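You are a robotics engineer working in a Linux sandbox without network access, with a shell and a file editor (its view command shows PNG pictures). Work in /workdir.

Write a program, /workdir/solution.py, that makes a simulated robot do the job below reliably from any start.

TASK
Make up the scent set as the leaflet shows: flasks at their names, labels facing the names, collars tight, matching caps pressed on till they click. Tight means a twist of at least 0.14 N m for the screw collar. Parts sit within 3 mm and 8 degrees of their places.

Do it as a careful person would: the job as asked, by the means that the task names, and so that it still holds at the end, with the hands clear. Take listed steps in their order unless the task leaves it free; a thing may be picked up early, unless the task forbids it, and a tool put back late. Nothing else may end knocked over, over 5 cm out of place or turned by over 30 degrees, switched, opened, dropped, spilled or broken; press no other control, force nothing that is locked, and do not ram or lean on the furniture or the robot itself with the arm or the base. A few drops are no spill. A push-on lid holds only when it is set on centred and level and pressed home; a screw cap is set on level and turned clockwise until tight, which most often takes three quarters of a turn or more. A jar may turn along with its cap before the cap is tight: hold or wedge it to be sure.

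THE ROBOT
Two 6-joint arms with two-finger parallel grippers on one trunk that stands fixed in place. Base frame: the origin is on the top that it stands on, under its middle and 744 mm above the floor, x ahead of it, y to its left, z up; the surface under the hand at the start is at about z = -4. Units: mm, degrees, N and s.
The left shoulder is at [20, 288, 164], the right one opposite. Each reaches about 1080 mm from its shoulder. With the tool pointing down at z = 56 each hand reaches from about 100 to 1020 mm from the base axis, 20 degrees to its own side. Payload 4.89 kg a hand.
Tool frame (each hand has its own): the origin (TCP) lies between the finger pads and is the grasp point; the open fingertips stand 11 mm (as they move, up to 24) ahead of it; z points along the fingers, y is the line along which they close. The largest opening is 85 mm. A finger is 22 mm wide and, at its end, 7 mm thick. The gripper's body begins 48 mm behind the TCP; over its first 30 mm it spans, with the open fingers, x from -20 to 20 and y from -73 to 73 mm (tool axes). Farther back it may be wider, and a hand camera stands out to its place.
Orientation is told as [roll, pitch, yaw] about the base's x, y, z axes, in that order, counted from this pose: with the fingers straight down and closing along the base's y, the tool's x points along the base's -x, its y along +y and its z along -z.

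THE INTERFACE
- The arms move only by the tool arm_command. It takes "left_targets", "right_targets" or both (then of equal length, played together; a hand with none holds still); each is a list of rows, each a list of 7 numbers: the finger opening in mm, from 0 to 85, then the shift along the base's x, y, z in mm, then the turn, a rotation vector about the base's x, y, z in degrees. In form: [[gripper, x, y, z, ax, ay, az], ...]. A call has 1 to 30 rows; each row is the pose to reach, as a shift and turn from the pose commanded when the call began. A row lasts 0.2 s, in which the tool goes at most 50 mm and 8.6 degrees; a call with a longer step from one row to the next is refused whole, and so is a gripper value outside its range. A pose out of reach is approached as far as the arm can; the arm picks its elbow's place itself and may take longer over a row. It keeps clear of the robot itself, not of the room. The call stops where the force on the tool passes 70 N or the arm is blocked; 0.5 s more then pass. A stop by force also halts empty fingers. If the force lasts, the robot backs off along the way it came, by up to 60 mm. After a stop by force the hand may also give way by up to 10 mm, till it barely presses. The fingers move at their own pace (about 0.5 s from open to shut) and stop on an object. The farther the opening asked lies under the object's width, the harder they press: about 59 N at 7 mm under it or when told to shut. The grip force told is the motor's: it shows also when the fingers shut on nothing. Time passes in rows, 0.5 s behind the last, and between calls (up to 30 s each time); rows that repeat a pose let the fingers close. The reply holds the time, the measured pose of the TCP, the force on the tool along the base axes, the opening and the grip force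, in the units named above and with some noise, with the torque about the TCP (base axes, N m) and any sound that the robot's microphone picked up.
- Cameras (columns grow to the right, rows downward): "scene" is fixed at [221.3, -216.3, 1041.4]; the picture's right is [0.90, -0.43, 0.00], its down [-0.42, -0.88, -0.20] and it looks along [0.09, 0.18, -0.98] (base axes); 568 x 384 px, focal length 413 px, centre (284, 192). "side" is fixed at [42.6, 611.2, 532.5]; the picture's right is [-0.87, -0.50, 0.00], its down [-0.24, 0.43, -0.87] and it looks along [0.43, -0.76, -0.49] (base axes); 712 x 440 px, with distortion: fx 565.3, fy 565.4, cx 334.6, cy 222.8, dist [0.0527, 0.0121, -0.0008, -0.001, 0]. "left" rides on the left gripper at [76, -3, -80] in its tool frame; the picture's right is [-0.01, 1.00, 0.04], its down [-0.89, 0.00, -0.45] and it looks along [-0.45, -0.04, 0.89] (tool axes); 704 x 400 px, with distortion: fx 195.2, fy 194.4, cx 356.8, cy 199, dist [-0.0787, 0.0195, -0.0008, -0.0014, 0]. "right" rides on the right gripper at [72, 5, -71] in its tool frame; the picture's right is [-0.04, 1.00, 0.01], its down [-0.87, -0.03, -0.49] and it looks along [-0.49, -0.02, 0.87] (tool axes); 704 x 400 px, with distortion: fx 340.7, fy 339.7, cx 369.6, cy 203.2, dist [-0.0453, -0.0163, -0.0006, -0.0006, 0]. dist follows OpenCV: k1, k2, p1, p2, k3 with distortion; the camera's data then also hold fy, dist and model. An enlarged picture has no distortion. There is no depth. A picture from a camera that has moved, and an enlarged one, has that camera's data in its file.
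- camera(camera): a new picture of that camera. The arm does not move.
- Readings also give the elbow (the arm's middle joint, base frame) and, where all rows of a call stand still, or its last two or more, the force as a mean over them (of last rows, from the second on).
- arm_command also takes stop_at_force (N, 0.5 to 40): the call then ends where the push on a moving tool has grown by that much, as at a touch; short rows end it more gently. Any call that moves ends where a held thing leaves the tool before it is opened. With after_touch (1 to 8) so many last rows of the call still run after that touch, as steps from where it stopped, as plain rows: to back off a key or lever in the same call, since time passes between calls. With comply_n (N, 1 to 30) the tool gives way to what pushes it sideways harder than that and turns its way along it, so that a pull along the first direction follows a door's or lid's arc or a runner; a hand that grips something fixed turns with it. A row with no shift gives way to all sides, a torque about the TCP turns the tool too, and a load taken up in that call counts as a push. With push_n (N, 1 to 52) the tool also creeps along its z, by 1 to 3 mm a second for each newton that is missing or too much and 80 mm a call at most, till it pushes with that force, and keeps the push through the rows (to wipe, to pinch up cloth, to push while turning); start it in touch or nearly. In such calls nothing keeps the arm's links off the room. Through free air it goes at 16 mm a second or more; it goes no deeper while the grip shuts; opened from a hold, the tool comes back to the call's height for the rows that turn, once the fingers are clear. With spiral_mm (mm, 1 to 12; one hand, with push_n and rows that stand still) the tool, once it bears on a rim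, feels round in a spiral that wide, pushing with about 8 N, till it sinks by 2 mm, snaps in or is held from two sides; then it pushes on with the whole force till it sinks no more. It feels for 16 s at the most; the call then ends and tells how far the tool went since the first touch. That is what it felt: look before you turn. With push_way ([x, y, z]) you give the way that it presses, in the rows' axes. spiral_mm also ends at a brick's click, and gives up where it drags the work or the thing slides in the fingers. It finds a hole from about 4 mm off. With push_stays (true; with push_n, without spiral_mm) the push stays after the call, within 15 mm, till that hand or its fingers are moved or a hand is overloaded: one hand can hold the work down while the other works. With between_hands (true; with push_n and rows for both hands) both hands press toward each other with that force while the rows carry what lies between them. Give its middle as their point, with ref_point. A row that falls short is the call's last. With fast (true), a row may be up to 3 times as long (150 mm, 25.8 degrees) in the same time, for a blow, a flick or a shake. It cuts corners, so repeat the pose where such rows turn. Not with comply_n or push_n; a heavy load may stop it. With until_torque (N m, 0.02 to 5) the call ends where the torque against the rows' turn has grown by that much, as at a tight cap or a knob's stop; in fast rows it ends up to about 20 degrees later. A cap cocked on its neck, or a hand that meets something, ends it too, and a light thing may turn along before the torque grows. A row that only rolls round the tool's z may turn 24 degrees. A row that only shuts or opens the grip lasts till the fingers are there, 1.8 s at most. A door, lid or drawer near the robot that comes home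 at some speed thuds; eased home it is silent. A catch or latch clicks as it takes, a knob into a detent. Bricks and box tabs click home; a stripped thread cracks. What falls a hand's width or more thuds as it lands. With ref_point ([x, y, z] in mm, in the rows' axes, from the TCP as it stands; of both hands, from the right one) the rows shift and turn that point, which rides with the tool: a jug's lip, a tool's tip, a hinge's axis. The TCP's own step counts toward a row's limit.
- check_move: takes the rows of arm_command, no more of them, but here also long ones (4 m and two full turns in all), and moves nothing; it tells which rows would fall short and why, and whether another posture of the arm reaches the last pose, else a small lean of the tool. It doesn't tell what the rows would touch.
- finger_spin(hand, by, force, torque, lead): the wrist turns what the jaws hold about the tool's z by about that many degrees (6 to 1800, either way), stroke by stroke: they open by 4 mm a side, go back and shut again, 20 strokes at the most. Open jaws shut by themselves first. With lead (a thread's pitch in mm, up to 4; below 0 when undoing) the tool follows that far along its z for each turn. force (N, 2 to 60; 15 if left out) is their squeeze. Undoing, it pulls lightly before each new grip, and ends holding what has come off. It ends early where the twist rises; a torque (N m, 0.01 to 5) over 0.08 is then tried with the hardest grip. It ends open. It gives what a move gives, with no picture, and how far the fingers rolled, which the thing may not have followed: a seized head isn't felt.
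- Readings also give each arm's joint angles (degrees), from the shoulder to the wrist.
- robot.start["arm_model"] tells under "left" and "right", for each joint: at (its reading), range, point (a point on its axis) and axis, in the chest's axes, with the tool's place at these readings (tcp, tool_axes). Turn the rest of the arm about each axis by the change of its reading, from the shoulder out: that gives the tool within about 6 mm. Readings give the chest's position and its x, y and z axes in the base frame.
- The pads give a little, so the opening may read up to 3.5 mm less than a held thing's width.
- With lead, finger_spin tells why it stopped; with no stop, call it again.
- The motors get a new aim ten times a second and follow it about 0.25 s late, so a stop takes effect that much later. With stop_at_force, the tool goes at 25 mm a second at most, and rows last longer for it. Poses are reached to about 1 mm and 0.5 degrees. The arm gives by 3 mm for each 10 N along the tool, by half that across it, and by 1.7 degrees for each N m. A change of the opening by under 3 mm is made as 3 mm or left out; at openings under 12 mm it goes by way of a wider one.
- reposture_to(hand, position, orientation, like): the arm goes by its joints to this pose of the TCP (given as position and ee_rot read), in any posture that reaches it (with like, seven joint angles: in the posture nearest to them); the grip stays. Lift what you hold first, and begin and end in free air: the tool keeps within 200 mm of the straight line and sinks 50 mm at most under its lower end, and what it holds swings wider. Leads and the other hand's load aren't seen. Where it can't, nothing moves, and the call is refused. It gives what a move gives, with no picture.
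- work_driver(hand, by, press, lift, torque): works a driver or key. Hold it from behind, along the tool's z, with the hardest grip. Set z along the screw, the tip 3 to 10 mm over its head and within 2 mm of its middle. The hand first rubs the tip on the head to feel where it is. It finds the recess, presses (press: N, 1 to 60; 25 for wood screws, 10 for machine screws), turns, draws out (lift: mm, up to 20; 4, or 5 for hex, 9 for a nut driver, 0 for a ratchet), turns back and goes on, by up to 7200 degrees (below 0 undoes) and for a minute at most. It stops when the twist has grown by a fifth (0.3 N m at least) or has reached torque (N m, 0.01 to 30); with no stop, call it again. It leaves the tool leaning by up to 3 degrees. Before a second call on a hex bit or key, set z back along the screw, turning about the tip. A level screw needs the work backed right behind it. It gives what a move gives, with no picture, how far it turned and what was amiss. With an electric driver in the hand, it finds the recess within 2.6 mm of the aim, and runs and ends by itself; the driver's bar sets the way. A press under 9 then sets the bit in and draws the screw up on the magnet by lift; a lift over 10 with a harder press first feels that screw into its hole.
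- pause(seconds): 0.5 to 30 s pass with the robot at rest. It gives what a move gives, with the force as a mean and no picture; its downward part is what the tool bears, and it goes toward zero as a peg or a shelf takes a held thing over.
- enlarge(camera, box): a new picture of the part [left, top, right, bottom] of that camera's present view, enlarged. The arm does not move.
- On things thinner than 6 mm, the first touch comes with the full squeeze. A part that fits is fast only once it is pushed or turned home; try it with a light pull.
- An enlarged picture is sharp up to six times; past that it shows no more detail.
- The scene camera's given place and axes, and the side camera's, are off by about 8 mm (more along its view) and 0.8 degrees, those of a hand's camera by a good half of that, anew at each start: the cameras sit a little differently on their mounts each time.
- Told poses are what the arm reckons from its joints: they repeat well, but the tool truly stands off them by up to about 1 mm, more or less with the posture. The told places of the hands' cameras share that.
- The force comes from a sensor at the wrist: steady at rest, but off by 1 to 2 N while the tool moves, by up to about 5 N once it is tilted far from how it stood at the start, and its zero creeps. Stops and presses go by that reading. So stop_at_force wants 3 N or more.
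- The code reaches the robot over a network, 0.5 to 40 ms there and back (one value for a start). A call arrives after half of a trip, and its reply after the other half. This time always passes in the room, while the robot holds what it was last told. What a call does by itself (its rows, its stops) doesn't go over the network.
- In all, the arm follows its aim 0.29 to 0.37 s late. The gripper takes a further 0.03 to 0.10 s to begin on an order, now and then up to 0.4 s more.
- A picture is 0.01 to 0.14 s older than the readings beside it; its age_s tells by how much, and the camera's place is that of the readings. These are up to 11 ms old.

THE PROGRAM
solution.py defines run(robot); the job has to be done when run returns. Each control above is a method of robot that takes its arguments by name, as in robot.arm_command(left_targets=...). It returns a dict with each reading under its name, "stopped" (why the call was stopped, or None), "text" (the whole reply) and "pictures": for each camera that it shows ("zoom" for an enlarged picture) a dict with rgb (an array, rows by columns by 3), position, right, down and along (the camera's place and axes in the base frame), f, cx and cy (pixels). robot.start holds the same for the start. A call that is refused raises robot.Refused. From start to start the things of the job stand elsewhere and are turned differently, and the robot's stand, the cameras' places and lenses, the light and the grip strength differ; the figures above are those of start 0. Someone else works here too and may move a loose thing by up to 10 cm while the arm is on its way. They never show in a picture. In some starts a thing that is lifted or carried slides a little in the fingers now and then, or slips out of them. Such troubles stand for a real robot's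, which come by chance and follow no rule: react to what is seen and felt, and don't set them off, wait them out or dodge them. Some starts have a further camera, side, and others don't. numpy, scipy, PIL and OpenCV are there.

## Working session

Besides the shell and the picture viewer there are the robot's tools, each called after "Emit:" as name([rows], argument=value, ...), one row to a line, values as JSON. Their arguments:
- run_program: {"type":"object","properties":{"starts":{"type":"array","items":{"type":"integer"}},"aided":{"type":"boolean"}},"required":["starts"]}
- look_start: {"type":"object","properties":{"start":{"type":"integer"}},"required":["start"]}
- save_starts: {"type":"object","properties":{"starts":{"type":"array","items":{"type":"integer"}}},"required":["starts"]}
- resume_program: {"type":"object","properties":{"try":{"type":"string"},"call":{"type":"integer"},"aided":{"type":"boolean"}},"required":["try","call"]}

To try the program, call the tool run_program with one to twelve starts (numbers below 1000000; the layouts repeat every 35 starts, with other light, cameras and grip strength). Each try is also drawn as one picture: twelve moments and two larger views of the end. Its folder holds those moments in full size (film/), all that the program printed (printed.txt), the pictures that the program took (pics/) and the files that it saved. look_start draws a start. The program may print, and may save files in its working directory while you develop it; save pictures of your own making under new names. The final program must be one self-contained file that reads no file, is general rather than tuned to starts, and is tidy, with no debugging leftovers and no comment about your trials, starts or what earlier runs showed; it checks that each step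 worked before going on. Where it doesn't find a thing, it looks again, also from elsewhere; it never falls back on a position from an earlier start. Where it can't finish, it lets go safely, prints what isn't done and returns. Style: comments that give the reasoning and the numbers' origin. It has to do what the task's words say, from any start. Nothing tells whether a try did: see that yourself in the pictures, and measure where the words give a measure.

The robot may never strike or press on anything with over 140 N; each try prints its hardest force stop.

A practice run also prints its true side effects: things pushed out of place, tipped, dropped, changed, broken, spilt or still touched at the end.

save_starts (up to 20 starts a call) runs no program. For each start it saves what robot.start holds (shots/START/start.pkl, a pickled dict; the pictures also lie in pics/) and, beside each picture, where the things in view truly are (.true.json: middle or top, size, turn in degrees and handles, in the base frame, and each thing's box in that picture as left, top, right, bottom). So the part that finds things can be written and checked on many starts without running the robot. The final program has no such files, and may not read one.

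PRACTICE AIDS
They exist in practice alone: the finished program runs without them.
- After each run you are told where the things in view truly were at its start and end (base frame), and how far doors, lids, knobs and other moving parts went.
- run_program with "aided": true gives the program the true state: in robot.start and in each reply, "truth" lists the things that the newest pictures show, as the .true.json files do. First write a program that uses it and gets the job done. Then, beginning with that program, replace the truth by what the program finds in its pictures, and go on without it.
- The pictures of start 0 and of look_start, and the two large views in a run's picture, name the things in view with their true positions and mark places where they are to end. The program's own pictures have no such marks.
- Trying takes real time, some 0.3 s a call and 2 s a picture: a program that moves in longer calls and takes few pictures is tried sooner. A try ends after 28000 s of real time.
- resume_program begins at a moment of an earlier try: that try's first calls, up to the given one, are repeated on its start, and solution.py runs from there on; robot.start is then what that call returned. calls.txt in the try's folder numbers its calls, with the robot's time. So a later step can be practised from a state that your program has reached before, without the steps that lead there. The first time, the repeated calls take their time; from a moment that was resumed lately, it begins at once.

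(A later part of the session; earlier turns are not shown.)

```bash
cd /workdir && wc -l src/*.py && cat src/a_head.py src/b_view.py src/c_arm.py
```

```text
  107 src/a_head.py
  316 src/b_view.py
  223 src/c_arm.py
   86 src/d_parts.py
  236 src/e_see.py
   92 src/f_grasp.py
  196 src/g_bench.py
  399 src/h_job.py
 1655 total
"""Make up the scent set: flasks into the tray, then pumps, collars and caps.

Units are mm, degrees and N. A pose is a 4 x 4 matrix in the base frame.
"""
import contextlib
import copy
import itertools
from collections import Counter, deque, namedtuple
from functools import cache, cached_property

import cv2
import numpy as np
from scipy import ndimage, signal
from scipy.spatial import ConvexHull, KDTree
from scipy.spatial.transform import Rotation


class Failed(Exception):
    """A step did not work; the message says what was seen or felt."""


class BeyondArm(Failed):
    """The arm at work can't find a part or get at it; later it may, or the other arm may."""


# ---------------------------------------------------------------- geometry

UP = np.array([0.0, 0.0, 1.0])
TOOL_DOWN = np.diag([-1.0, 1.0, -1.0])  # the tool's axes at roll, pitch, yaw = 0


def turn(vector):
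    return Rotation.from_rotvec(np.array(vector, float), degrees=True).as_matrix()


def turn_vector(axes):
    return Rotation.from_matrix(axes).as_rotvec(degrees=True)


def pose(position=(0, 0, 0), axes=np.eye(3)):
    matrix = np.eye(4)
    matrix[:3, :3] = axes
    matrix[:3, 3] = position
    return matrix


def shifted(frame, shift):
    return pose(frame[:3, 3] + shift, frame[:3, :3])


def rigid(frame):
    """The frame without the scale that a thing's frame carries."""
    return pose(frame[:3, 3], frame[:3, :3] / length(frame[:3, 0]))


def inverse(frame):
    return np.linalg.inv(frame)


def apply(frame, points):
    return np.asarray(points, float) @ frame[:3, :3].T + frame[:3, 3]


def length(vector):
    return np.linalg.norm(vector, axis=-1)


def unit(vector):
    return vector / np.maximum(length(vector), 1e-9)[..., None]


def level(heading):
    """The level unit vector with this heading."""
    return turn(UP * heading)[:, 0]


def heading_of(vector):
    return np.degrees(np.arctan2(vector[1], vector[0]))


def wrap(angle, period=360):
    return (angle + period / 2) % period - period / 2


def swing(start, end):
    """The rotation vector of the shortest turn between two directions."""
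    return unit(np.cross(start, end)) * angle_between(start, end)


def angle_between(a, b):
    return np.degrees(np.arctan2(length(np.cross(a, b)), a @ b))


def tool_axes(yaw, lean=(0, 0, 0)):
    """Fingers down, turned by yaw, then leant by a level rotation vector."""
    return turn(lean) @ turn(UP * yaw) @ TOOL_DOWN


def yaw_and_lean(frame):
    lean = swing(-UP, frame[:3, 2])
    return heading_of(-turn(lean).T @ frame[:3, 0]), lean


def box_corners(x, y, z):
    return np.array(list(itertools.product(x, y, z)), float)


# ---------------------------------------------------------------- shapes

def ring(radius, z, corners=32):
    angles = np.arange(corners) * 2 * np.pi / corners
    return np.column_stack([radius * np.cos(angles), radius * np.sin(angles), [z] * corners])


def rectangle(x, y, z):
    return np.array([(x[0], y[0], z), (x[1], y[0], z), (x[1], y[1], z), (x[0], y[1], z)], float)


def lathed(*profile):
    """The points of a convex solid of revolution, from (radius, z) pairs."""
    return np.vstack([ring(radius, z) for radius, z in profile])


def hidden_by(faces, points, eye):
    """Which points a convex solid, given by its faces' equations, hides from the eye."""
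    start = points @ faces[:, :3].T + faces[:, 3]
    rate = (eye - points) @ faces[:, :3].T + 1e-9
    crossing = -start / rate
    enter = np.where(rate < 0, crossing, 0).max(1)
    leave = np.where(rate > 0, crossing, 1).min(1)
    return np.maximum(enter, 0) < leave


class Shape:
    """Convex pieces, and flat loops (anticlockwise from outside) that are drawn on them."""

    def __init__(self, pieces, loops=(), spacing=1.5):
        self.pieces, self.loops, self.points = pieces, loops, np.vstack(pieces)
        self.faces, edges = [], []
        for piece in self.pieces:
            hull = ConvexHull(piece)
            self.faces.append(np.unique(hull.equations.round(4), axis=0))
            normals = hull.equations[:, :3]
            for face, corner in np.ndindex(hull.neighbors.shape):
                other = hull.neighbors[face, corner]
                if face < other and normals[face] @ normals[other] < 0.999:
                    ends = piece[np.delete(hull.simplices[face], corner)]
                    edges.append((*ends, normals[face], normals[other]))
        for loop in loops:
            normal = unit(np.cross(loop[1] - loop[0], loop[2] - loop[1]))
            edges += [(a, b, normal, normal) for a, b in zip(loop, np.roll(loop, -1, axis=0))]
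        samples = []
        for a, b, left, right in edges:
            count = max(round(length(b - a) / spacing), 1)
            samples += [(a + (b - a) * (i + 0.5) / count, unit(b - a), left, right)
                        for i in range(count)]
        self.samples = np.array(samples)

    def hides(self, points, eye, margin=0.0):
        return np.any([hidden_by(faces - [0, 0, 0, margin], points, eye)
                       for faces in self.faces], axis=0)

    def outline(self, eye):
        """Points and tangents of the silhouette, creases and loops that the eye sees."""
        points, tangents, left, right = self.samples.transpose(1, 0, 2)
        sight = unit(eye - points)
        facing = [(normal * sight).sum(1) for normal in (left, right)]
        bend = (left * right).sum(1)
        drawn = ((bend < 0.5) | (bend > 0.999)) & (np.minimum(*facing) > 0.15)
        keep = np.flatnonzero((facing[0] * facing[1] < 0) | drawn)
        keep = keep[~self.hides(points[keep], eye, margin=-0.1)]
        return points[keep], tangents[keep]


def lowest(shape, frame):
    return apply(frame, shape.points)[:, 2].min()


def tip_ahead(opening):
    """How far the fingertips stand ahead of the TCP: they swing out from 11 to 24 mm."""
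    return np.interp(opening, [0, 27, 40, 60, 85], [24.3, 23.0, 21.6, 18.2, 11.0])


def finger_pieces(opening):
    """Pads, finger backs and knuckles of both fingers, in the tool's frame."""
    inner, tip = opening / 2, tip_ahead(opening)
    pad = box_corners([-11, 11], [inner, inner + 7], [tip - 38, tip])
    back = np.vstack([box_corners([-9, 9], [inner, inner + 8], [tip - 2]),
                      box_corners([-9, 9], [inner, inner + 15], [tip - 36])])
    knuckle = np.vstack([box_corners([-14, 14], [inner, inner + 31], [tip - 56, tip - 40]),
                         box_corners([-11, 11], [62 + inner / 7], np.array([-70, -56]) - inner / 2),
                         box_corners([-20, 20], [0, 38 + inner * 0.6], [-75, -50])])
    return [piece * [1, side, 1] for piece in (pad, back, knuckle) for side in (1, -1)]


# ---------------------------------------------------------------- pictures

def camera_pose(picture):
    axes = np.column_stack([picture["right"], picture["down"], picture["along"]])
    return pose(picture["position"], Rotation.from_matrix(axes).as_matrix())


class View:
    """An undistorted picture from a hand's camera."""

    def __init__(self, picture, arm):
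        self.arm, self.told = arm, camera_pose(picture)
        fingers = Shape(finger_pieces(arm.width), spacing=100)
        self.blockers = [(fingers, self.told @ inverse(arm.mount))]
        self.f, self.centre = picture["f"], np.array([picture["cx"], picture["cy"]]) - 0.5
        self.rgb = cv2.GaussianBlur(picture["rgb"].astype(np.float32), (0, 0), 0.8)
        self.size = np.array(self.rgb.shape[1::-1])

    def behind(self, things):
        """The same view, minding that these (shape, frame) pairs hide what is behind them."""
        view = copy.copy(self)
        view.blockers = self.blockers + things
        return view

    @cached_property
    def hsv(self):
        return cv2.split(cv2.cvtColor(self.rgb / self.arm.white, cv2.COLOR_RGB2HSV))

    @property
    def camera(self):
        return self.told @ self.arm.camera_error

    @property
    def eye(self):
        return self.camera[:3, 3]

    def project(self, points):
        seen = apply(inverse(self.camera), points)
        return seen[..., :2] / np.maximum(seen[..., 2:], 1) * self.f + self.centre

    def pixels_per_mm(self, points):
        return self.f / np.maximum((points - self.eye) @ self.camera[:3, 2], 1)

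    def at_height(self, pixel, z):
        ray = self.camera[:3, :3] @ [*((pixel - self.centre) / self.f), 1]
        return self.eye + ray * (z - self.eye[2]) / ray[2]

    def sees(self, points):
        pixels = self.project(points)
        seen = ((pixels > 3) & (pixels < self.size - 4)).all(1)
        for shape, frame in self.blockers:
            back = inverse(frame)
            seen[seen] = ~shape.hides(apply(back, points[seen]), apply(back, self.eye), 0.7)
        return seen

    def unblocked(self):
        """A mask of the pixels that nothing known hides, without the picture's border."""
        blocked = np.any([self.silhouette(*thing) for thing in self.blockers], axis=0)
        return np.pad(np.float32(~blocked)[1:-1, 1:-1], 1)

    def sample(self, image, pixels):
        maps = np.array(pixels, np.float32).reshape(len(pixels), -1, 2)
        values = cv2.remap(image, maps, None, cv2.INTER_LINEAR, borderMode=cv2.BORDER_REPLICATE)
        return values.reshape(pixels.shape[:-1] + image.shape[2:])

    def colours_at(self, points):
        return self.sample(self.rgb, self.project(points)) / self.arm.white

    def silhouette(self, shape, frame, zoom=1.0, corner=(0, 0), size=None):
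        mask = np.zeros((self.size if size is None else size)[::-1], np.uint8)
        for piece in shape.pieces:
            pixels = (self.project(apply(frame, piece)) + 0.5) * zoom - 0.5 - corner
            hull = cv2.convexHull(np.round(np.clip(pixels, -9999, 9999) * 16).astype(np.int32))
            cv2.fillConvexPoly(mask, hull, 1, shift=4)
        return mask

    def edges(self, shape, frame, reach):
        """Look across the shape's outline, by reach to each side, for steps in colour."""
        local, tangents = shape.outline(apply(inverse(frame), self.eye))
        seen = self.sees(apply(frame, local))
        local, tangents = local[seen], tangents[seen]
        if len(local) < 8:
            return None
        points = apply(frame, local)
        pixels, density = self.project(points), self.pixels_per_mm(points)
        along = unit(self.project(apply(frame, local + 0.1 * tangents)) - pixels)
        across = along[:, ::-1] * [1, -1]
        half = int(reach * density.max()) + 3
        offsets = np.arange(-half - 1, half + 2)
        line = pixels[:, None] + offsets[:, None] * across[:, None]
        colours = np.mean([self.sample(self.rgb, line + (side * density[:, None] * along)[:, None])
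                           for side in (-0.5, 0, 0.5)], axis=0)
        # The plain step places an edge without bias; as a share of the brightness, it
        # rates edges in shade and in light alike.
        change = colours[:, 2:] - colours[:, :-2]
        step = length(change)
        contrast = length(change / (colours[:, 1:-1] + 20))[:, 1:-1]
        before, at, after = step[:, :-2], step[:, 1:-1], step[:, 2:]
        peaks = (at >= before) & (at > after) & (contrast > 0.035)
        place = offsets[2:-2] + (before - after) / np.minimum(2 * (before - 2 * at + after), -1e-6)
        away = place / (reach * density[:, None] + 1)
        worth = np.where(peaks, np.sqrt(contrast) * np.exp(-np.minimum(away ** 2, 50)), 0)
        best = np.arange(len(local)), worth.argmax(1)
        strength = np.where(peaks[best], np.minimum(contrast[best] / 0.12, 1), 0)
        found = pixels + across * np.where(peaks[best], place[best], 0)[:, None]
        return Edges(self, local, found, across / density[:, None], strength)


class Edges:
    """Where one view shows the edges that belong to points of a shape."""

    def __init__(self, view, points, pixels, mm_across, strength):
        self.view, self.points, self.pixels = view, points, pixels
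        self.mm_across, self.strength = mm_across, strength

    def misses(self, frame):
        pixels = self.view.project(apply(frame, self.points))
        return ((pixels - self.pixels) * self.mm_across).sum(1)


def varied(frame, change, about=None):
    """The frame after a shift, a turn and a growth (percent). They are told in the pose
    'about', or else along the base's axes from the frame's origin."""
    about = pose(frame[:3, 3]) if about is None else rigid(about)
    step = pose(change[:3], turn(change[3:6]) * (1 + change[6] / 100))
    return about @ step @ inverse(about) @ frame


NEAR = 4, 3, 2, 1.2, 0.7, 0.6  # how far a fit looks for edges, round by round


def fit(views, shape, frame, spread, reaches=NEAR, about=None):
    """Move the shape till its outline lies on the views' edges.

    spread tells how far the first guess may be off in each entry of varied(); 0 is fixed.
    Gives the support (the share of the outline that has an edge under it) and the frame.
    """
    basis = np.diag(np.array(spread, float))[:, np.flatnonzero(spread)]
    state = np.zeros(basis.shape[1])

    def at(state):
        return varied(frame, basis @ state, about)

    for reach in reaches:
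        found = [edges for view in views if (edges := view.edges(shape, at(state), reach))]
        if not found:
            return 0.0, frame

        def misses(state):
            moved = at(state)
            return np.concatenate([edges.misses(moved) for edges in found])

        strength = np.concatenate([edges.strength for edges in found])
        state = solve(misses, state, strength, reach / 3)
    return np.mean(strength * (np.abs(misses(state)) < reaches[-1] * 0.8)), at(state)


def fit_nearby(views, shape, frame, spread, changes, reaches=NEAR, about=None):
    """Like fit, but unless that sits well at once, also from these changes of the frame.
    They count only where they do clearly better."""
    best = fit(views, shape, frame, spread, reaches, about)
    to_beat = best[0] + 0.05
    for change in changes:
        if best[0] > 0.85:
            break
        trial = fit(views, shape, varied(frame, change, about), spread, reaches, about)
        if trial[0] > to_beat:
            best, to_beat = trial, trial[0]
    return best


def each_way(*steps):
    """Changes for varied(): one step at a time, forth and back."""
    changes = np.eye(7)[:len(steps)] * np.array(steps)[:, None]
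    return [sign * change for change in changes if change.any() for sign in (1, -1)]


def solve(misses, state, strength, tolerance):
    """Gauss-Newton with Cauchy weights; the state has a unit prior about zero."""
    for _ in range(4):
        miss = misses(state)
        slopes = np.column_stack([(misses(state + step) - miss) * 100
                                  for step in np.eye(len(state)) / 100])
        weighted = slopes.T * strength / (1 + (miss / tolerance) ** 2)
        state = state - np.linalg.solve(weighted @ slopes + 0.2 * np.eye(len(state)),
                                        weighted @ miss + 0.2 * state)
    return state


def slide(view, shape, frames, evidence, reach, grain=1.0):
    """Slide each frame level to where its silhouette best covers the evidence.

    evidence is a picture from 0 to 1. Gives a (score, frame) pair for each frame; the score is
    the mean evidence inside the silhouette less that in a band round it, as far as seen.
    """
    middle = shape.points.mean(0)
    zoom = 1 / (grain * view.pixels_per_mm(apply(frames[0], middle)))
    clear = view.unblocked()
    layers = [cv2.resize(np.float32(layer), None, fx=zoom, fy=zoom, interpolation=cv2.INTER_AREA)
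              for layer in (evidence * clear, clear)]
    play, results = int(reach / grain), []
    for frame in frames:
        pixels = np.clip(view.project(apply(frame, shape.points)), -view.size, 2 * view.size)
        corner = (pixels.min(0) * zoom).astype(int) - 6
        size = (pixels.max(0) * zoom).astype(int) + 7 - corner
        inside = np.float32(view.silhouette(shape, frame, zoom, corner, size))
        band = cv2.dilate(inside, np.ones((9, 9))) - inside
        cut = np.column_stack([np.eye(2), play - corner])
        windows = [cv2.warpAffine(layer, cut, tuple(size + 2 * play)) for layer in layers]
        means = []
        for area in (inside, band):
            total, seen = (cv2.matchTemplate(window, area, cv2.TM_CCORR) for window in windows)
            means.append(total / np.maximum(seen, area.sum() / 2 + 1))
        _, score, _, best = cv2.minMaxLoc(means[0] - 0.7 * means[1])
        old = apply(frame, middle)
        new = view.at_height(view.project(old) + (np.array(best) - play) / zoom, old[2])
        results.append((score, shifted(frame, new - old)))
    return results


def ranked(results):
    return sorted(results, key=lambda result: -result[0])


def best_of(results):
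    return ranked(results)[0]


# ---------------------------------------------------------------- arms

ROW_MM, ROW_DEG, ROWS = 42.0, 7.5, 30  # a little inside the interface's limits
WRIST_RANGE = 165.0                    # joint 6 ends at 175 degrees
OVER_LEAFLET = 230.0                   # rising on from here, the hand passes over the leaflet
LIFT = 50.0                            # straight up from a grasp: this frees the longest part


def climb(tool, height):
    """Two stations from a pose up to a height: straight up, then back along the tool.
    That takes a hand that leans in under the shoulder away from it."""
    way = max(height - tool[2, 3], 0)
    free = shifted(tool, UP * min(way, LIFT))
    return [free, shifted(free, tool[:3, 2] / tool[2, 2] * max(way - LIFT, 0))]


class Arm:
    """One arm with its gripper and its camera."""

    def __init__(self, robot, side):
        self.robot, self.side = robot, side
        self.mirror = 1 if side == "left" else -1
        self.foot = np.array(robot.start["arm_model"][side]["point"][0], float)
        self.heard, self.trail = "", deque(maxlen=2 * ROWS)
        self.read(robot.start)
        self.aim, self.opening = self.tool, min(self.width, 85.0)
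        self.lens = robot.start["pictures"][side]
        self.mount = inverse(self.tool) @ camera_pose(self.lens)
        self.camera_lean = -np.degrees(np.arcsin(self.mount[0, 2]))
        self.camera_error = np.eye(4)
        self.white, self.table_saturation = np.ones(3, np.float32), 0.3
        # Parked straight ahead of its foot, its shoulder, which stands out sideways, is clear of
        # the tray. The hand hangs higher than the leaflet, with its camera turned outward.
        self.parking = pose([510, self.mirror * 300, 290], tool_axes(-self.mirror * 90))
        self.other_hand = KDTree(self.hand(self.parking, 0) * [1, -1, 1])

    def read(self, reply):
        def value(name):
            return np.array(reply[f"{self.side}_{name}"], float)

        axes = Rotation.from_euler("xyz", value("ee_rot"), degrees=True).as_matrix()
        self.tool = pose(value("position"), axes @ TOOL_DOWN)
        self.force, self.width = value("force"), float(value("gripper_width"))
        self.heard += str(reply.get("heard") or "")
        return reply

    @property
    def position(self):
        return self.tool[:3, 3].copy()

    def rows(self, steps):
        """Rows for these poses, with rotation vectors that run on past half a turn."""
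        rows, last = [], np.zeros(3)
        for step in steps:
            vector = turn_vector(step[:3, :3] @ self.aim[:3, :3].T)
            last = min((vector + unit(vector) * 360 * turns for turns in (-1, 0, 1)),
                       key=lambda other: length(other - last))
            rows.append([self.opening, *(step[:3, 3] - self.aim[:3, 3]), *last])
        return np.array(rows).tolist()

    def play(self, steps, **options):
        """One call. Rows count from the commanded pose, which self.aim keeps track of."""
        reply = self.read(self.robot.arm_command(**{f"{self.side}_targets": self.rows(steps)},
                                                 **options))
        if "out of reach" in reply["text"]:
            reply["stopped"] = reply["stopped"] or "fell short of its aim"
        reached = np.argmin([np.abs(step - self.tool).sum() for step in steps])
        self.trail += [self.aim, *steps[:reached]]
        miss = self.position - steps[-1][:3, 3]
        twist = turn_vector(self.tool[:3, :3] @ steps[-1][:3, :3].T)
        if reply["stopped"]:
            share = 1.0
        elif length(self.force) > 2.5:  # the arm gives way, its command does not
            share = 0.0
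        else:  # friction leaves about 0.3 mm by chance; a lasting miss is an error of the aim
            share = 0.25 if length(miss) < 1.5 and length(twist) < 1 else 1.0
        self.aim = varied(steps[-1], [*(miss * share), *(twist * share), 0])
        return reply

    def grip(self, opening):
        if opening != self.opening:
            self.opening = min(opening, 85)
            self.play([self.aim])

    def middle_axes(self, tool):
        """The tool's axes at this pose, but with joint 6 in the middle of its range.

        From the arm model: the wrist's centre lies 242 mm behind the TCP and 133 mm
        beside the arm's plane, and joint 6 reads zero when the tool's x lies in that plane.
        """
        wrist = (apply(tool, [0, 0, -242]) - self.foot)[:2]
        aside = np.degrees(np.arcsin(min(133 / length(wrist), 1)))
        across = level(heading_of(wrist) + self.mirror * aside + 90)
        z = tool[:3, 2]
        x = unit(np.cross(across, z))
        return np.column_stack([x, np.cross(z, x), z])

    def middle_yaw(self, tool):
        return yaw_and_lean(self.middle_axes(tool))[0]

    def bulk(self, tool):
        """Points on the gripper's body, on the camera, and on the two wrist joints."""
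        body = lathed((38, -80), (42, -150))[::4]
        camera = apply(self.mount, box_corners([-24, 24], [-24, 24], [-28, 3]))
        joint = lathed((45, -45), (45, 45))[::4] + apply(tool, [0, 0, -242])
        return np.vstack([apply(tool, body), apply(tool, camera),
                          joint, joint + self.middle_axes(tool)[:, 0] * 100])

    def hand(self, tool, opening):
        return np.vstack([apply(tool, np.vstack(finger_pieces(opening))), self.bulk(tool)])

    def wrist_angle(self, tool):
        return wrap(yaw_and_lean(tool)[0] - self.middle_yaw(tool))

    def line(self, start, end, count):
        """Places between two poses: straight, but bent round the foot, where the arm can't go."""
        places = np.linspace(start[:3, 3], end[:3, 3], count)
        out = (places - self.foot) * [1, 1, 0]
        least = np.linspace(*np.minimum(length(out[[0, -1]]), 300), count)
        return places + unit(out) * np.maximum(least - length(out), 0)[:, None]

    def leg(self, start, end):
        """Poses from start to end, a row apart, turning the way round that joint 6 allows."""
        yaws = [self.middle_yaw(tool) + self.wrist_angle(tool) for tool in (start, end)]
        leans = [yaw_and_lean(tool)[1] for tool in (start, end)]
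        sweep = abs(yaws[1] - yaws[0]) + length(leans[1] - leans[0])
        way = 20 * length(np.diff(self.line(start, end, 21), axis=0)).max()
        count = int(max(way / ROW_MM, sweep / ROW_DEG)) + 2
        steps = zip(self.line(start, end, count),
                    np.linspace(*yaws, count), np.linspace(*leans, count))
        return [pose(place, tool_axes(yaw, lean)) for place, yaw, lean in steps][1:]

    def legs(self, stations):
        return [self.leg(start, end) for start, end in zip([self.aim, *stations], stations)
                if not np.allclose(start, end)] or [[self.aim]]

    def can_follow(self, stations):
        """Ask the robot, which reckons with the fingers as they stand now. Also keep well off
        the other hand, which is parked as this one's mirror image."""
        if any(abs(self.wrist_angle(tool)) > WRIST_RANGE for tool in stations[2:]):
            return False
        legs = self.legs(stations)
        stride = sum(map(len, legs)) // (ROWS - len(legs)) + 1
        steps = [step for leg in legs for step in leg[::-stride][::-1]]
        points = np.vstack([self.hand(step, 85) for step in steps])
        if self.other_hand.query(points)[0].min() < 55:  # the points lie up to 90 mm apart
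            return False
        try:
            reply = self.robot.check_move(**{f"{self.side}_targets": self.rows(steps)})
        except self.robot.Refused:
            return False
        return f"{self.side} hand would fall short" not in reply

    def move(self, *stations):
        steps = [step for leg in self.legs(stations) for step in leg]
        for first in range(0, len(steps), ROWS):
            reply = self.play(steps[first:first + ROWS])
            if reply["stopped"]:
                raise Failed(f"the {self.side} arm {reply['stopped']}")

    def feel(self, *stations, pace):
        """Go on by pace mm a row till 5 N tell of a touch. Gives the height that is left."""
        steps = []
        for start, end in zip([self.aim, *stations], stations):
            count = int(length((end - start)[:3, 3]) / pace) + 2
            steps += [pose(place, end[:3, :3])
                      for place in np.linspace(start[:3, 3], end[:3, 3], count)[1:]]
        for first in range(0, len(steps), ROWS):
            if self.play(steps[first:first + ROWS], stop_at_force=5)["stopped"]:
                break
        return self.position[2] - stations[-1][2, 3]

    def routes(self, target, height):
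        """Two ways over this height: the direct one, and one that turns the hand far out."""
        up, down = climb(self.aim, height), climb(target, height)[::-1]
        far_out = pose(self.parking[:3, 3], TOOL_DOWN)
        return [*up, *down, target], [*up, far_out, *down, target]

    def can_reach(self, target, height, *further):
        return any(self.can_follow([*route, *further]) for route in self.routes(target, height))

    def go(self, target, height, short=0):
        """Go to the target, or stop this much higher on the way down to it."""
        direct, roundabout = self.routes(target, height)
        stations = direct if self.can_follow(direct) else roundabout
        if short:
            stations[-2:] = climb(target, target[2, 3] + short)[1:]
        self.move(*stations)

    def park(self):
        """An arm that the rest of the robot hems in first backs out the way it came."""
        for step in list(self.trail)[::-2]:
            if self.can_reach(self.parking, OVER_LEAFLET):
                break
            self.move(step)
        self.go(self.parking, OVER_LEAFLET)
        self.grip(0)

    def picture(self, points=None):
        """An enlarged, undistorted picture of these points, or of the whole view."""
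        size = np.array(self.lens["rgb"].shape[1::-1])
        low, high = np.zeros(2), size
        if points is not None:
            seen = apply(inverse(self.tool @ self.mount @ self.camera_error), points)
            slope = seen[:, :2] / np.maximum(seen[:, 2:], 10)
            pixels = slope * self.lens["f"] + [self.lens["cx"], self.lens["cy"]]
            middle = np.clip((pixels.min(0) + pixels.max(0)) / 2, size / 12, size * 11 / 12)
            half = np.maximum(np.ptp(pixels, axis=0) / 2, size / 12)  # sharp up to six times
            low, high = np.maximum(middle - half, 0), np.minimum(middle + half, size)
        reply = self.robot.enlarge(camera=self.side, box=[int(v) for v in (*low, *high)])
        return View(reply["pictures"]["zoom"], self)

    def viewpoint(self, point, heading, slant, distance, ahead=25):
        """The tool's pose from which the camera sees a point.

        The line of sight has this heading, leans by slant from the vertical and by ahead
        from the tool's z (the camera's own axis leans by 20 to 30 degrees).
        """
        axes = tool_axes(heading, level(heading - 90) * (slant - ahead))
        sight = axes @ turn([0, -ahead, 0])[:, 2]
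        return pose(point - sight * distance - axes @ self.mount[:3, 3], axes)
```

```bash
cd /workdir && cat src/d_parts.py src/e_see.py
```

```text
# ---------------------------------------------------------------- the parts

# Sizes were measured in calibrated close views, for a tray with a pitch of 66.3 mm. The whole
# set scales with the tray; each thing's frame carries that scale.
# The tray's frame lies on its top amid the pockets, with the name tags toward -x.
POCKETS = [(1.5 - index) * 66.3 for index in range(4)]  # along the tray's y
TRAY_HEIGHT, POCKET_DEPTH = 25.0, 15.7
TRAY = Shape([box_corners([-39.05, 31.75], [-136.5, 136.5], [-0.01, 0])],
             [rectangle((-35.7, -21.3), (y - 24.25, y + 24.25), 0.3) for y in POCKETS]
             + [rectangle((-17, 17), (y - 17, y + 17), 0) for y in POCKETS], spacing=3)
ROUND_POCKET = Shape([box_corners([-38, 38], [-38, 38], [0, 20])])  # what a close view takes in


def flask_shape():
    corner = ring(2.3, 0, 12)[:4] + [14, 14, 0]
    square = np.vstack([corner @ turn(UP * angle).T for angle in (0, 90, 180, 270)])
    body = np.vstack([square, square + UP * 54.5, square * 0.96 + UP * 55.7, ring(8.4, 57.3)])
    return Shape([body, lathed((8.2, 56), (8.2, 67.8))], [ring(6.15, 67.8)])


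LABEL = box_corners([-16.3], range(-9, 10, 2), range(19, 51))  # on a flask's -x face
PUMP_HEAD = Shape([lathed((5.95, 58), (5.95, 80.7), (5.15, 81.7)),
                   lathed((8.7, 56.9), (8.7, 58.5))], [ring(5.15, 81.7)])
WHOLE_PUMP = Shape(PUMP_HEAD.pieces + [lathed((1.9, 0), (1.9, 41)),
                                       lathed((4.5, 40), (4.5, 57.5))], [ring(5.15, 81.7)])
COLLAR_SHAPE = Shape([lathed((12.7, 0), (12.7, 15.4), (10.7, 16.5)),
                      lathed((9.3, 15), (9.3, 20.7))],
                     [ring(9.6, 0)[::-1], ring(12.7, 15.4), ring(6.6, 20.7)])
CAP_SHAPE = Shape([lathed((13.45, 0), (13.45, 27), (11.9, 29.2)), lathed((13.7, 0.9), (13.7, 3.9))],
                  [ring(10.4, 0)[::-1], ring(13.45, 27), ring(11.9, 29.2)])

# A part's frame has its origin at its lower end and z up its axis. Along that axis, heart is
# the middle of what shows best, and the fingertips come down to tips. Counted from the
# pocket's floor, its lower end meets the work at entry, comes to rest at touch, is home at seat.
# sure is a score of identify() that the part reaches and its look-alikes don't.
Kind = namedtuple("Kind", "name shape width top heart tips entry touch seat sure")
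FLASK = Kind("flask", flask_shape(), 32.6, 67.9, 28.0, 29.0, POCKET_DEPTH, 0.0, 0.0, 0.58)
PUMP = Kind("pump", WHOLE_PUMP, 11.9, 81.7, 62.0, 61.5, 67.9, 11.5, 11.5, 0.56)
COLLAR = Kind("collar", COLLAR_SHAPE, 25.0, 20.7, 10.0, 3.5, 93.2, 63.5, 58.4, 0.7)
CAP = Kind("cap", CAP_SHAPE, 26.9, 29.2, 14.5, 7.0, 93.2, 75.3, 74.0, 0.68)
STEPS = FLASK, PUMP, COLLAR, CAP  # the leaflet's order


@cache
def stack_under(kind):
    """The parts that come before this one, put together, as one shape in the flask's frame."""
    parts = STEPS[:STEPS.index(kind)]
    return Shape([piece + UP * part.seat for part in parts for piece in part.shape.pieces],
                 [loop + UP * part.seat for part in parts for loop in part.shape.loops])


# Hue, its play and the least saturation, once a picture is balanced on the tray's white top.
# A scent's tag, flask and cap share one colour.
SCENTS = "rose", "violet", "lime", "amber"
TINTS = {"rose": (340, 24, 0.2), "violet": (281, 22, 0.28), "lime": (98, 22, 0.36),
         "amber": (28, 17, 0.6), "gold": (42, 16, 0.5),
         "mat": (228, 28, 0.06), "table": (120, 50, 0.08)}


def ramp(excess, width):
    return np.clip(0.5 + excess / width, 0, 1)


def tinted(view, tint):
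    """How well each pixel fits a tint, from 0 to 1."""
    hue, saturation, brightness = view.hsv
    if tint == "pale":
        ground = np.maximum(tinted(view, "mat"), tinted(view, "table"))
        light = ramp(brightness / np.median(brightness) - 0.8, 0.2)
        return ramp(0.25 - saturation, 0.1) * light * (1 - ground * ramp(saturation - 0.1, 0.04))
    middle, play, least = TINTS[tint]
    if tint == "lime":  # the table is green too, but duller
        least = max(least, view.arm.table_saturation + 0.13)
    return ramp(play - np.abs(wrap(hue - middle)), 8) * ramp(saturation - least, least / 4)


def bare_ground(view):
    """A mask of the wide stretches of mat and of table in a view."""
    saturation = view.hsv[1]
    ground = np.zeros(saturation.shape, bool)
    for tint, most in (("mat", 0.35), ("table", view.arm.table_saturation + 0.13)):
        patches, _ = ndimage.label((tinted(view, tint) > 0.5) & (saturation < most))
        ground |= (np.bincount(patches.ravel())[patches] > ground.size / 100) & (patches > 0)
    return cv2.medianBlur(np.uint8(ground), 5)


# ---------------------------------------------------------------- recognising things

def match_tray(view, guesses, reach, spread):
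    """The tray as one view shows it: a bright bar first, then its tags and pockets."""
    brightness = view.rgb.max(2)
    bright = np.clip(brightness / np.percentile(brightness, 97), 0, 1)
    _, rough = best_of(slide(view, TRAY, guesses, bright, reach, grain=2))
    _, rough = best_of(slide(view, TRAY, [rough], bright, 10, grain=2))
    # Its side walls are bright too and pull the rough match aside, so start beside it as well.
    beside = [(x, y, 0, 0, 0, 0, 0) for x in (0, -9, 9) for y in (0, -14, 14)][1:]
    return fit_nearby([view], TRAY, rough, spread, beside, (10, 8, 5, 3, 2, 1, 0.8))


def solve_camera(arm, sightings, tray):
    """Solve for the camera's error on its mount and the tray's pose and size together.

    The told camera is off by up to 15 mm along its view, but the arm's moves are good to a
    fraction of a millimetre, so the views agree on one tray only with the right correction.
    """
    spread = np.array([4, 4, 10, 0.5, 0.5, 0.5, 30, 30, 30, 0.01, 0.01, 10, 5])

    def misses(state):
        change = state * spread
        arm.camera_error = pose(change[:3], turn(change[3:6]))
        return np.concatenate([edges.misses(varied(tray, change[6:])) for edges in sightings])

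    strength = np.concatenate([edges.strength for edges in sightings])
    state = np.zeros(len(spread))
    for tolerance in (20, 2, 0.4):
        state = solve(misses, state, strength, tolerance)
    return np.median(np.abs(misses(state))), varied(tray, (state * spread)[6:])


def median_colour(views, points):
    return np.median(np.vstack([view.colours_at(points)[view.sees(points)] for view in views]), 0)


def read_tags(views, tray):
    """Which scent each pocket is for, by the colour of its name tag."""
    hues = []
    for y in POCKETS:
        tag = apply(tray, box_corners([-34, -23], y + np.linspace(-22, 22, 12), [0]))
        hues.append(cv2.cvtColor(median_colour(views, tag)[None, None], cv2.COLOR_RGB2HSV)[0, 0, 0])
    return min(itertools.permutations(SCENTS), key=lambda scents: sum(
        abs(wrap(hue - TINTS[scent][0])) for hue, scent in zip(hues, scents)))


GRID = 1.5  # the step of the maps that are searched for parts


def plane(floor, height):
    """A level grid over the mat and the table round it. floor is a frame under the tray."""
    x, y = np.mgrid[-260:260:GRID, -540:540:GRID]
    return apply(floor, np.dstack([x, y, np.full(x.shape, height)]))


def summits(score, points):
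    """The (score, point) pairs of a map's peaks."""
    peaks = score == ndimage.maximum_filter(score, int(40 / GRID), mode="constant", cval=1)
    return [(worth, point) for worth, point in zip(score[peaks], points[peaks]) if worth > 0.03]


def blobs(views, kind, tint, floor):
    """Places where the views agree on a free-standing thing of this tint and size."""
    layers = []
    for view in views:
        seen, solid = view.unblocked(), 1 - bare_ground(view)
        layers.append(np.dstack([seen, seen * solid, seen * solid * tinted(view, tint)]))

    def blurred(image, size):
        return cv2.GaussianBlur(image, (0, 0), size / GRID)

    def score(points):
        seen, solid, share = cv2.split(sum(view.sample(layer, view.project(points))
                                           for view, layer in zip(views, layers)))
        solid = ((solid + 0.01) / (seen + 0.01)) ** 4
        share = solid * np.sqrt(blurred(share / np.maximum(seen, 2), kind.width / 6))
        patch = blurred(share, kind.width * 0.3) - blurred(share, kind.width * 1.2)
        return patch * (1 - blurred(solid, 35)) ** 2

    planes = plane(floor, 7), plane(floor, TRAY_HEIGHT + 10)  # on the mat, and on the tray
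    low, high = map(score, planes)
    return summits(np.maximum(low, high), np.where((low > high)[..., None], *planes))


def circles(views, points, radius):
    """How plainly the views show a level circle round each point of a plane, from 0 to 1.

    Edges are complex numbers with twice their heading, so that it is all one which side is dark.
    """
    edges, count = 0, 0
    for view in views:
        pixels = view.project(points)
        seen = view.sample(cv2.erode(view.unblocked(), np.ones((7, 7))), pixels)
        x, y = np.gradient(np.log(view.sample(view.rgb, pixels) + 20), axis=(0, 1))
        edge = ((x + 1j * y) ** 2).sum(2)
        edges, count = edges + seen * edge / (abs(edge) + 0.06 ** 2), count + seen
    x, y = np.mgrid[-9:10, -9:10] * GRID
    rim = np.exp(-((np.hypot(x, y) - radius) / 1.2) ** 2)
    rim = rim / rim.sum() * np.exp(-2j * np.arctan2(y, x))
    return np.maximum(signal.fftconvolve(edges / np.maximum(count, 2), rim, "same").real, 0)


def standing_pumps(views, floor):
    """Pumps mirror the rack's colour, but their flange and top show as two circles.
    In the rack they hang 2.5 mm above the mat."""
    flanges, hearts, tops = (plane(floor, z + 2.5) for z in (57.5, PUMP.heart, PUMP.top - 0.5))
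    return summits(np.sqrt(circles(views, flanges, 8.7) * circles(views, tops, 5.7)), hearts)


def crossing(eyes, points):
    """The place nearest to the lines from the eyes through the points, and its worst miss."""
    across = [np.eye(3) - np.outer(way, way) for way in unit(np.subtract(points, eyes))]
    place = np.linalg.solve(sum(across), sum(a @ eye for a, eye in zip(across, eyes)))
    return place, max(length(a @ (place - eye)) for a, eye in zip(across, eyes))


def showing(kind, frame):
    """The shape to look for: the rack or a flask hides a standing pump's tube."""
    return PUMP_HEAD if kind is PUMP and frame[2, 2] > 0.8 else kind.shape


def rough_poses(views, evidences, kind, point, attitudes):
    """Each attitude, placed where its silhouette best covers the evidence in all views."""
    frames = [pose(point, axes) @ pose(-UP * kind.heart) for axes in attitudes]
    shape = showing(kind, frames[0])
    middle, poses = shape.points.mean(0), []
    reach = 45 if kind is FLASK else 22  # the small parts have look-alikes 38 mm away
    slid = [slide(view, shape, frames, evidence, reach) for view, evidence in zip(views, evidences)]
    for frame, matches in zip(frames, zip(*slid)):
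        place, miss = crossing([view.eye for view in views],
                               [apply(match, middle) for _, match in matches])
        score = np.mean([score for score, _ in matches]) - miss / 50
        poses.append((score, shifted(frame, place - apply(frame, middle))))
    return ranked(poses)


def banded(views, cap):
    """From 0 to 1, how plainly a gold band shows near the cap's open end."""
    contrasts = []
    for view in views:
        band, wall = (apply(cap, ring(13.45, z)) for z in (2.4, 8))
        facing = (unit(band - band.mean(0)) * unit(view.eye - band)).sum(1) > 0.2
        a, b = view.colours_at(band), view.colours_at(wall)
        contrasts += list(length((a - b) / (a + b + 20))[facing & view.sees(band)])
    return min(np.mean(contrasts or [0]) / 0.15, 1)


def attitude_groups(kind):
    """Lists of like attitudes: first standing and lying, then propped up on something."""
    spins = range(0, 90, 22) if kind is FLASK else [0]
    quarters = range(0, 360, 90)
    plain = [([0], 0, range(0, 90, 10) if kind is FLASK else [0])]
    plain += [(range(yaw, yaw + 90, 9), 90, [0]) for yaw in quarters]
    if kind in (COLLAR, CAP):  # only these stay standing on their heads
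        plain.append(([0], 180, [0]))
    propped = [(range(yaw, yaw + 90, 23), tilt, spins) for tilt in (20, 45, 70) for yaw in quarters]
    for groups in (plain, propped):
        yield [[turn(UP * yaw) @ turn([tilt, 0, 0]) @ turn(UP * spin)
                for yaw in yaws for spin in spins] for yaws, tilt, spins in groups]


def judge(views, kind, cover, rough, floor):
    """Fit a rough pose. Gives a score from 0 to 1, the frame, and the cover that it began with."""
    support, frame = fit_nearby(views, showing(kind, rough), rough,
                                [3, 3, 3, 4, 4, 4 * (kind is FLASK), 0], each_way(3, 3, 3),
                                about=rough @ pose(UP * kind.heart))
    unmarked = 1 - banded(views, frame) if kind is CAP else 0
    borne = -16 < lowest(kind.shape, frame) - floor[2, 3] < 65  # from the table to the rack
    return borne * (0.75 * support + 0.25 * cover - 0.15 * unmarked), frame, cover


def identify(views, kind, tint, point, floor):
    """How a part near this point stands or lies. Gives a score from 0 to 1 and the frame."""
    evidences = [tinted(view, tint) for view in views]
    trials = [(0.0, None, 0.0)]
    if kind is PUMP:  # in the rack it mirrors the wood, and may hardly look pale
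        standing = pose(point, floor[:3, :3]) @ pose(-UP * kind.heart)
        trials.append(judge(views, kind, 0.3, standing, floor))
    for handicap, groups in zip((0, 0.12), attitude_groups(kind)):
        roughs = [rough for attitudes in groups for rough in
                  rough_poses(views, evidences, kind, point, floor[:3, :3] @ attitudes)[:2]]
        trials += [judge(views, kind, cover - handicap, rough, floor)
                   for cover, rough in ranked(roughs)[:12] if cover > 0.15]
        score, frame, cover = best_of(trials)
        if 0.5 < score < 0.8:  # one view may be misled; then it lies on another's line of sight
            sights = [unit(view.eye - frame[:3, 3]) for view in views]
            trials += [judge(views, kind, cover, shifted(frame, sight * step), floor)
                       for sight in sights for step in (-8, 8)]
        if best_of(trials)[0] > 0.72:
            break
    return best_of(trials)[:2]


def locate(view, name, shape, frame):
    """Where a thing stands that is known to a few millimetres, and to its height exactly."""
    support, frame = fit_nearby([view], shape, frame, [2, 2, 0, 0, 0, 1, 0], each_way(3, 3))
    if support < 0.5:
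        raise Failed(f"the {name} is no longer where it was")
    return frame


def straightened(kind, frame):
    """The frame set upright, if it is off that by no more than a fit's noise."""
    tilt = swing(frame[:3, 2], UP)
    if length(tilt) > (1.8 if kind is PUMP else 4):
        return frame
    return varied(frame, [0, 0, 0, *tilt, 0], pose(apply(frame, UP * kind.heart)))


def bears_label(views, flask):
    """Whether the flask's -x face has the label, or None if no view shows that face.

    The glass mirrors the ground, so colour doesn't tell. But down a bare face the colour runs
    smoothly (it ripples by under 0.035), while paper and print make it jump (by over 0.09).
    """
    points, ripples = apply(flask, LABEL), []
    for view in views:
        facing = -unit(view.eye - points.mean(0)) @ unit(flask[:3, 0])
        if facing > 0.2 and view.sees(points).mean() > 0.8:
            profile = np.log(view.colours_at(points) + 20).reshape(10, -1, 3).mean(0)
            ripple = profile - ndimage.gaussian_filter1d(profile, 2.5, axis=0, mode="nearest")
            ripples.append((facing, length(ripple[3:-3]).mean()))
    return bool(best_of(ripples)[1] > 0.055) if ripples else None


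def labelled(views, flask):
    """The flask's frame turned so that its label is on -x, or None if the views can't tell."""
    faces = [flask @ pose(axes=turn(UP * angle)) for angle in range(0, 360, 90)]
    labels = [bears_label(views, face) for face in faces]
    for mark in (True, None):  # the face that shows it, else the only one that isn't seen
        if mark in labels:
            return faces[labels.index(mark)] if labels.count(mark) == 1 else None
    return None
```

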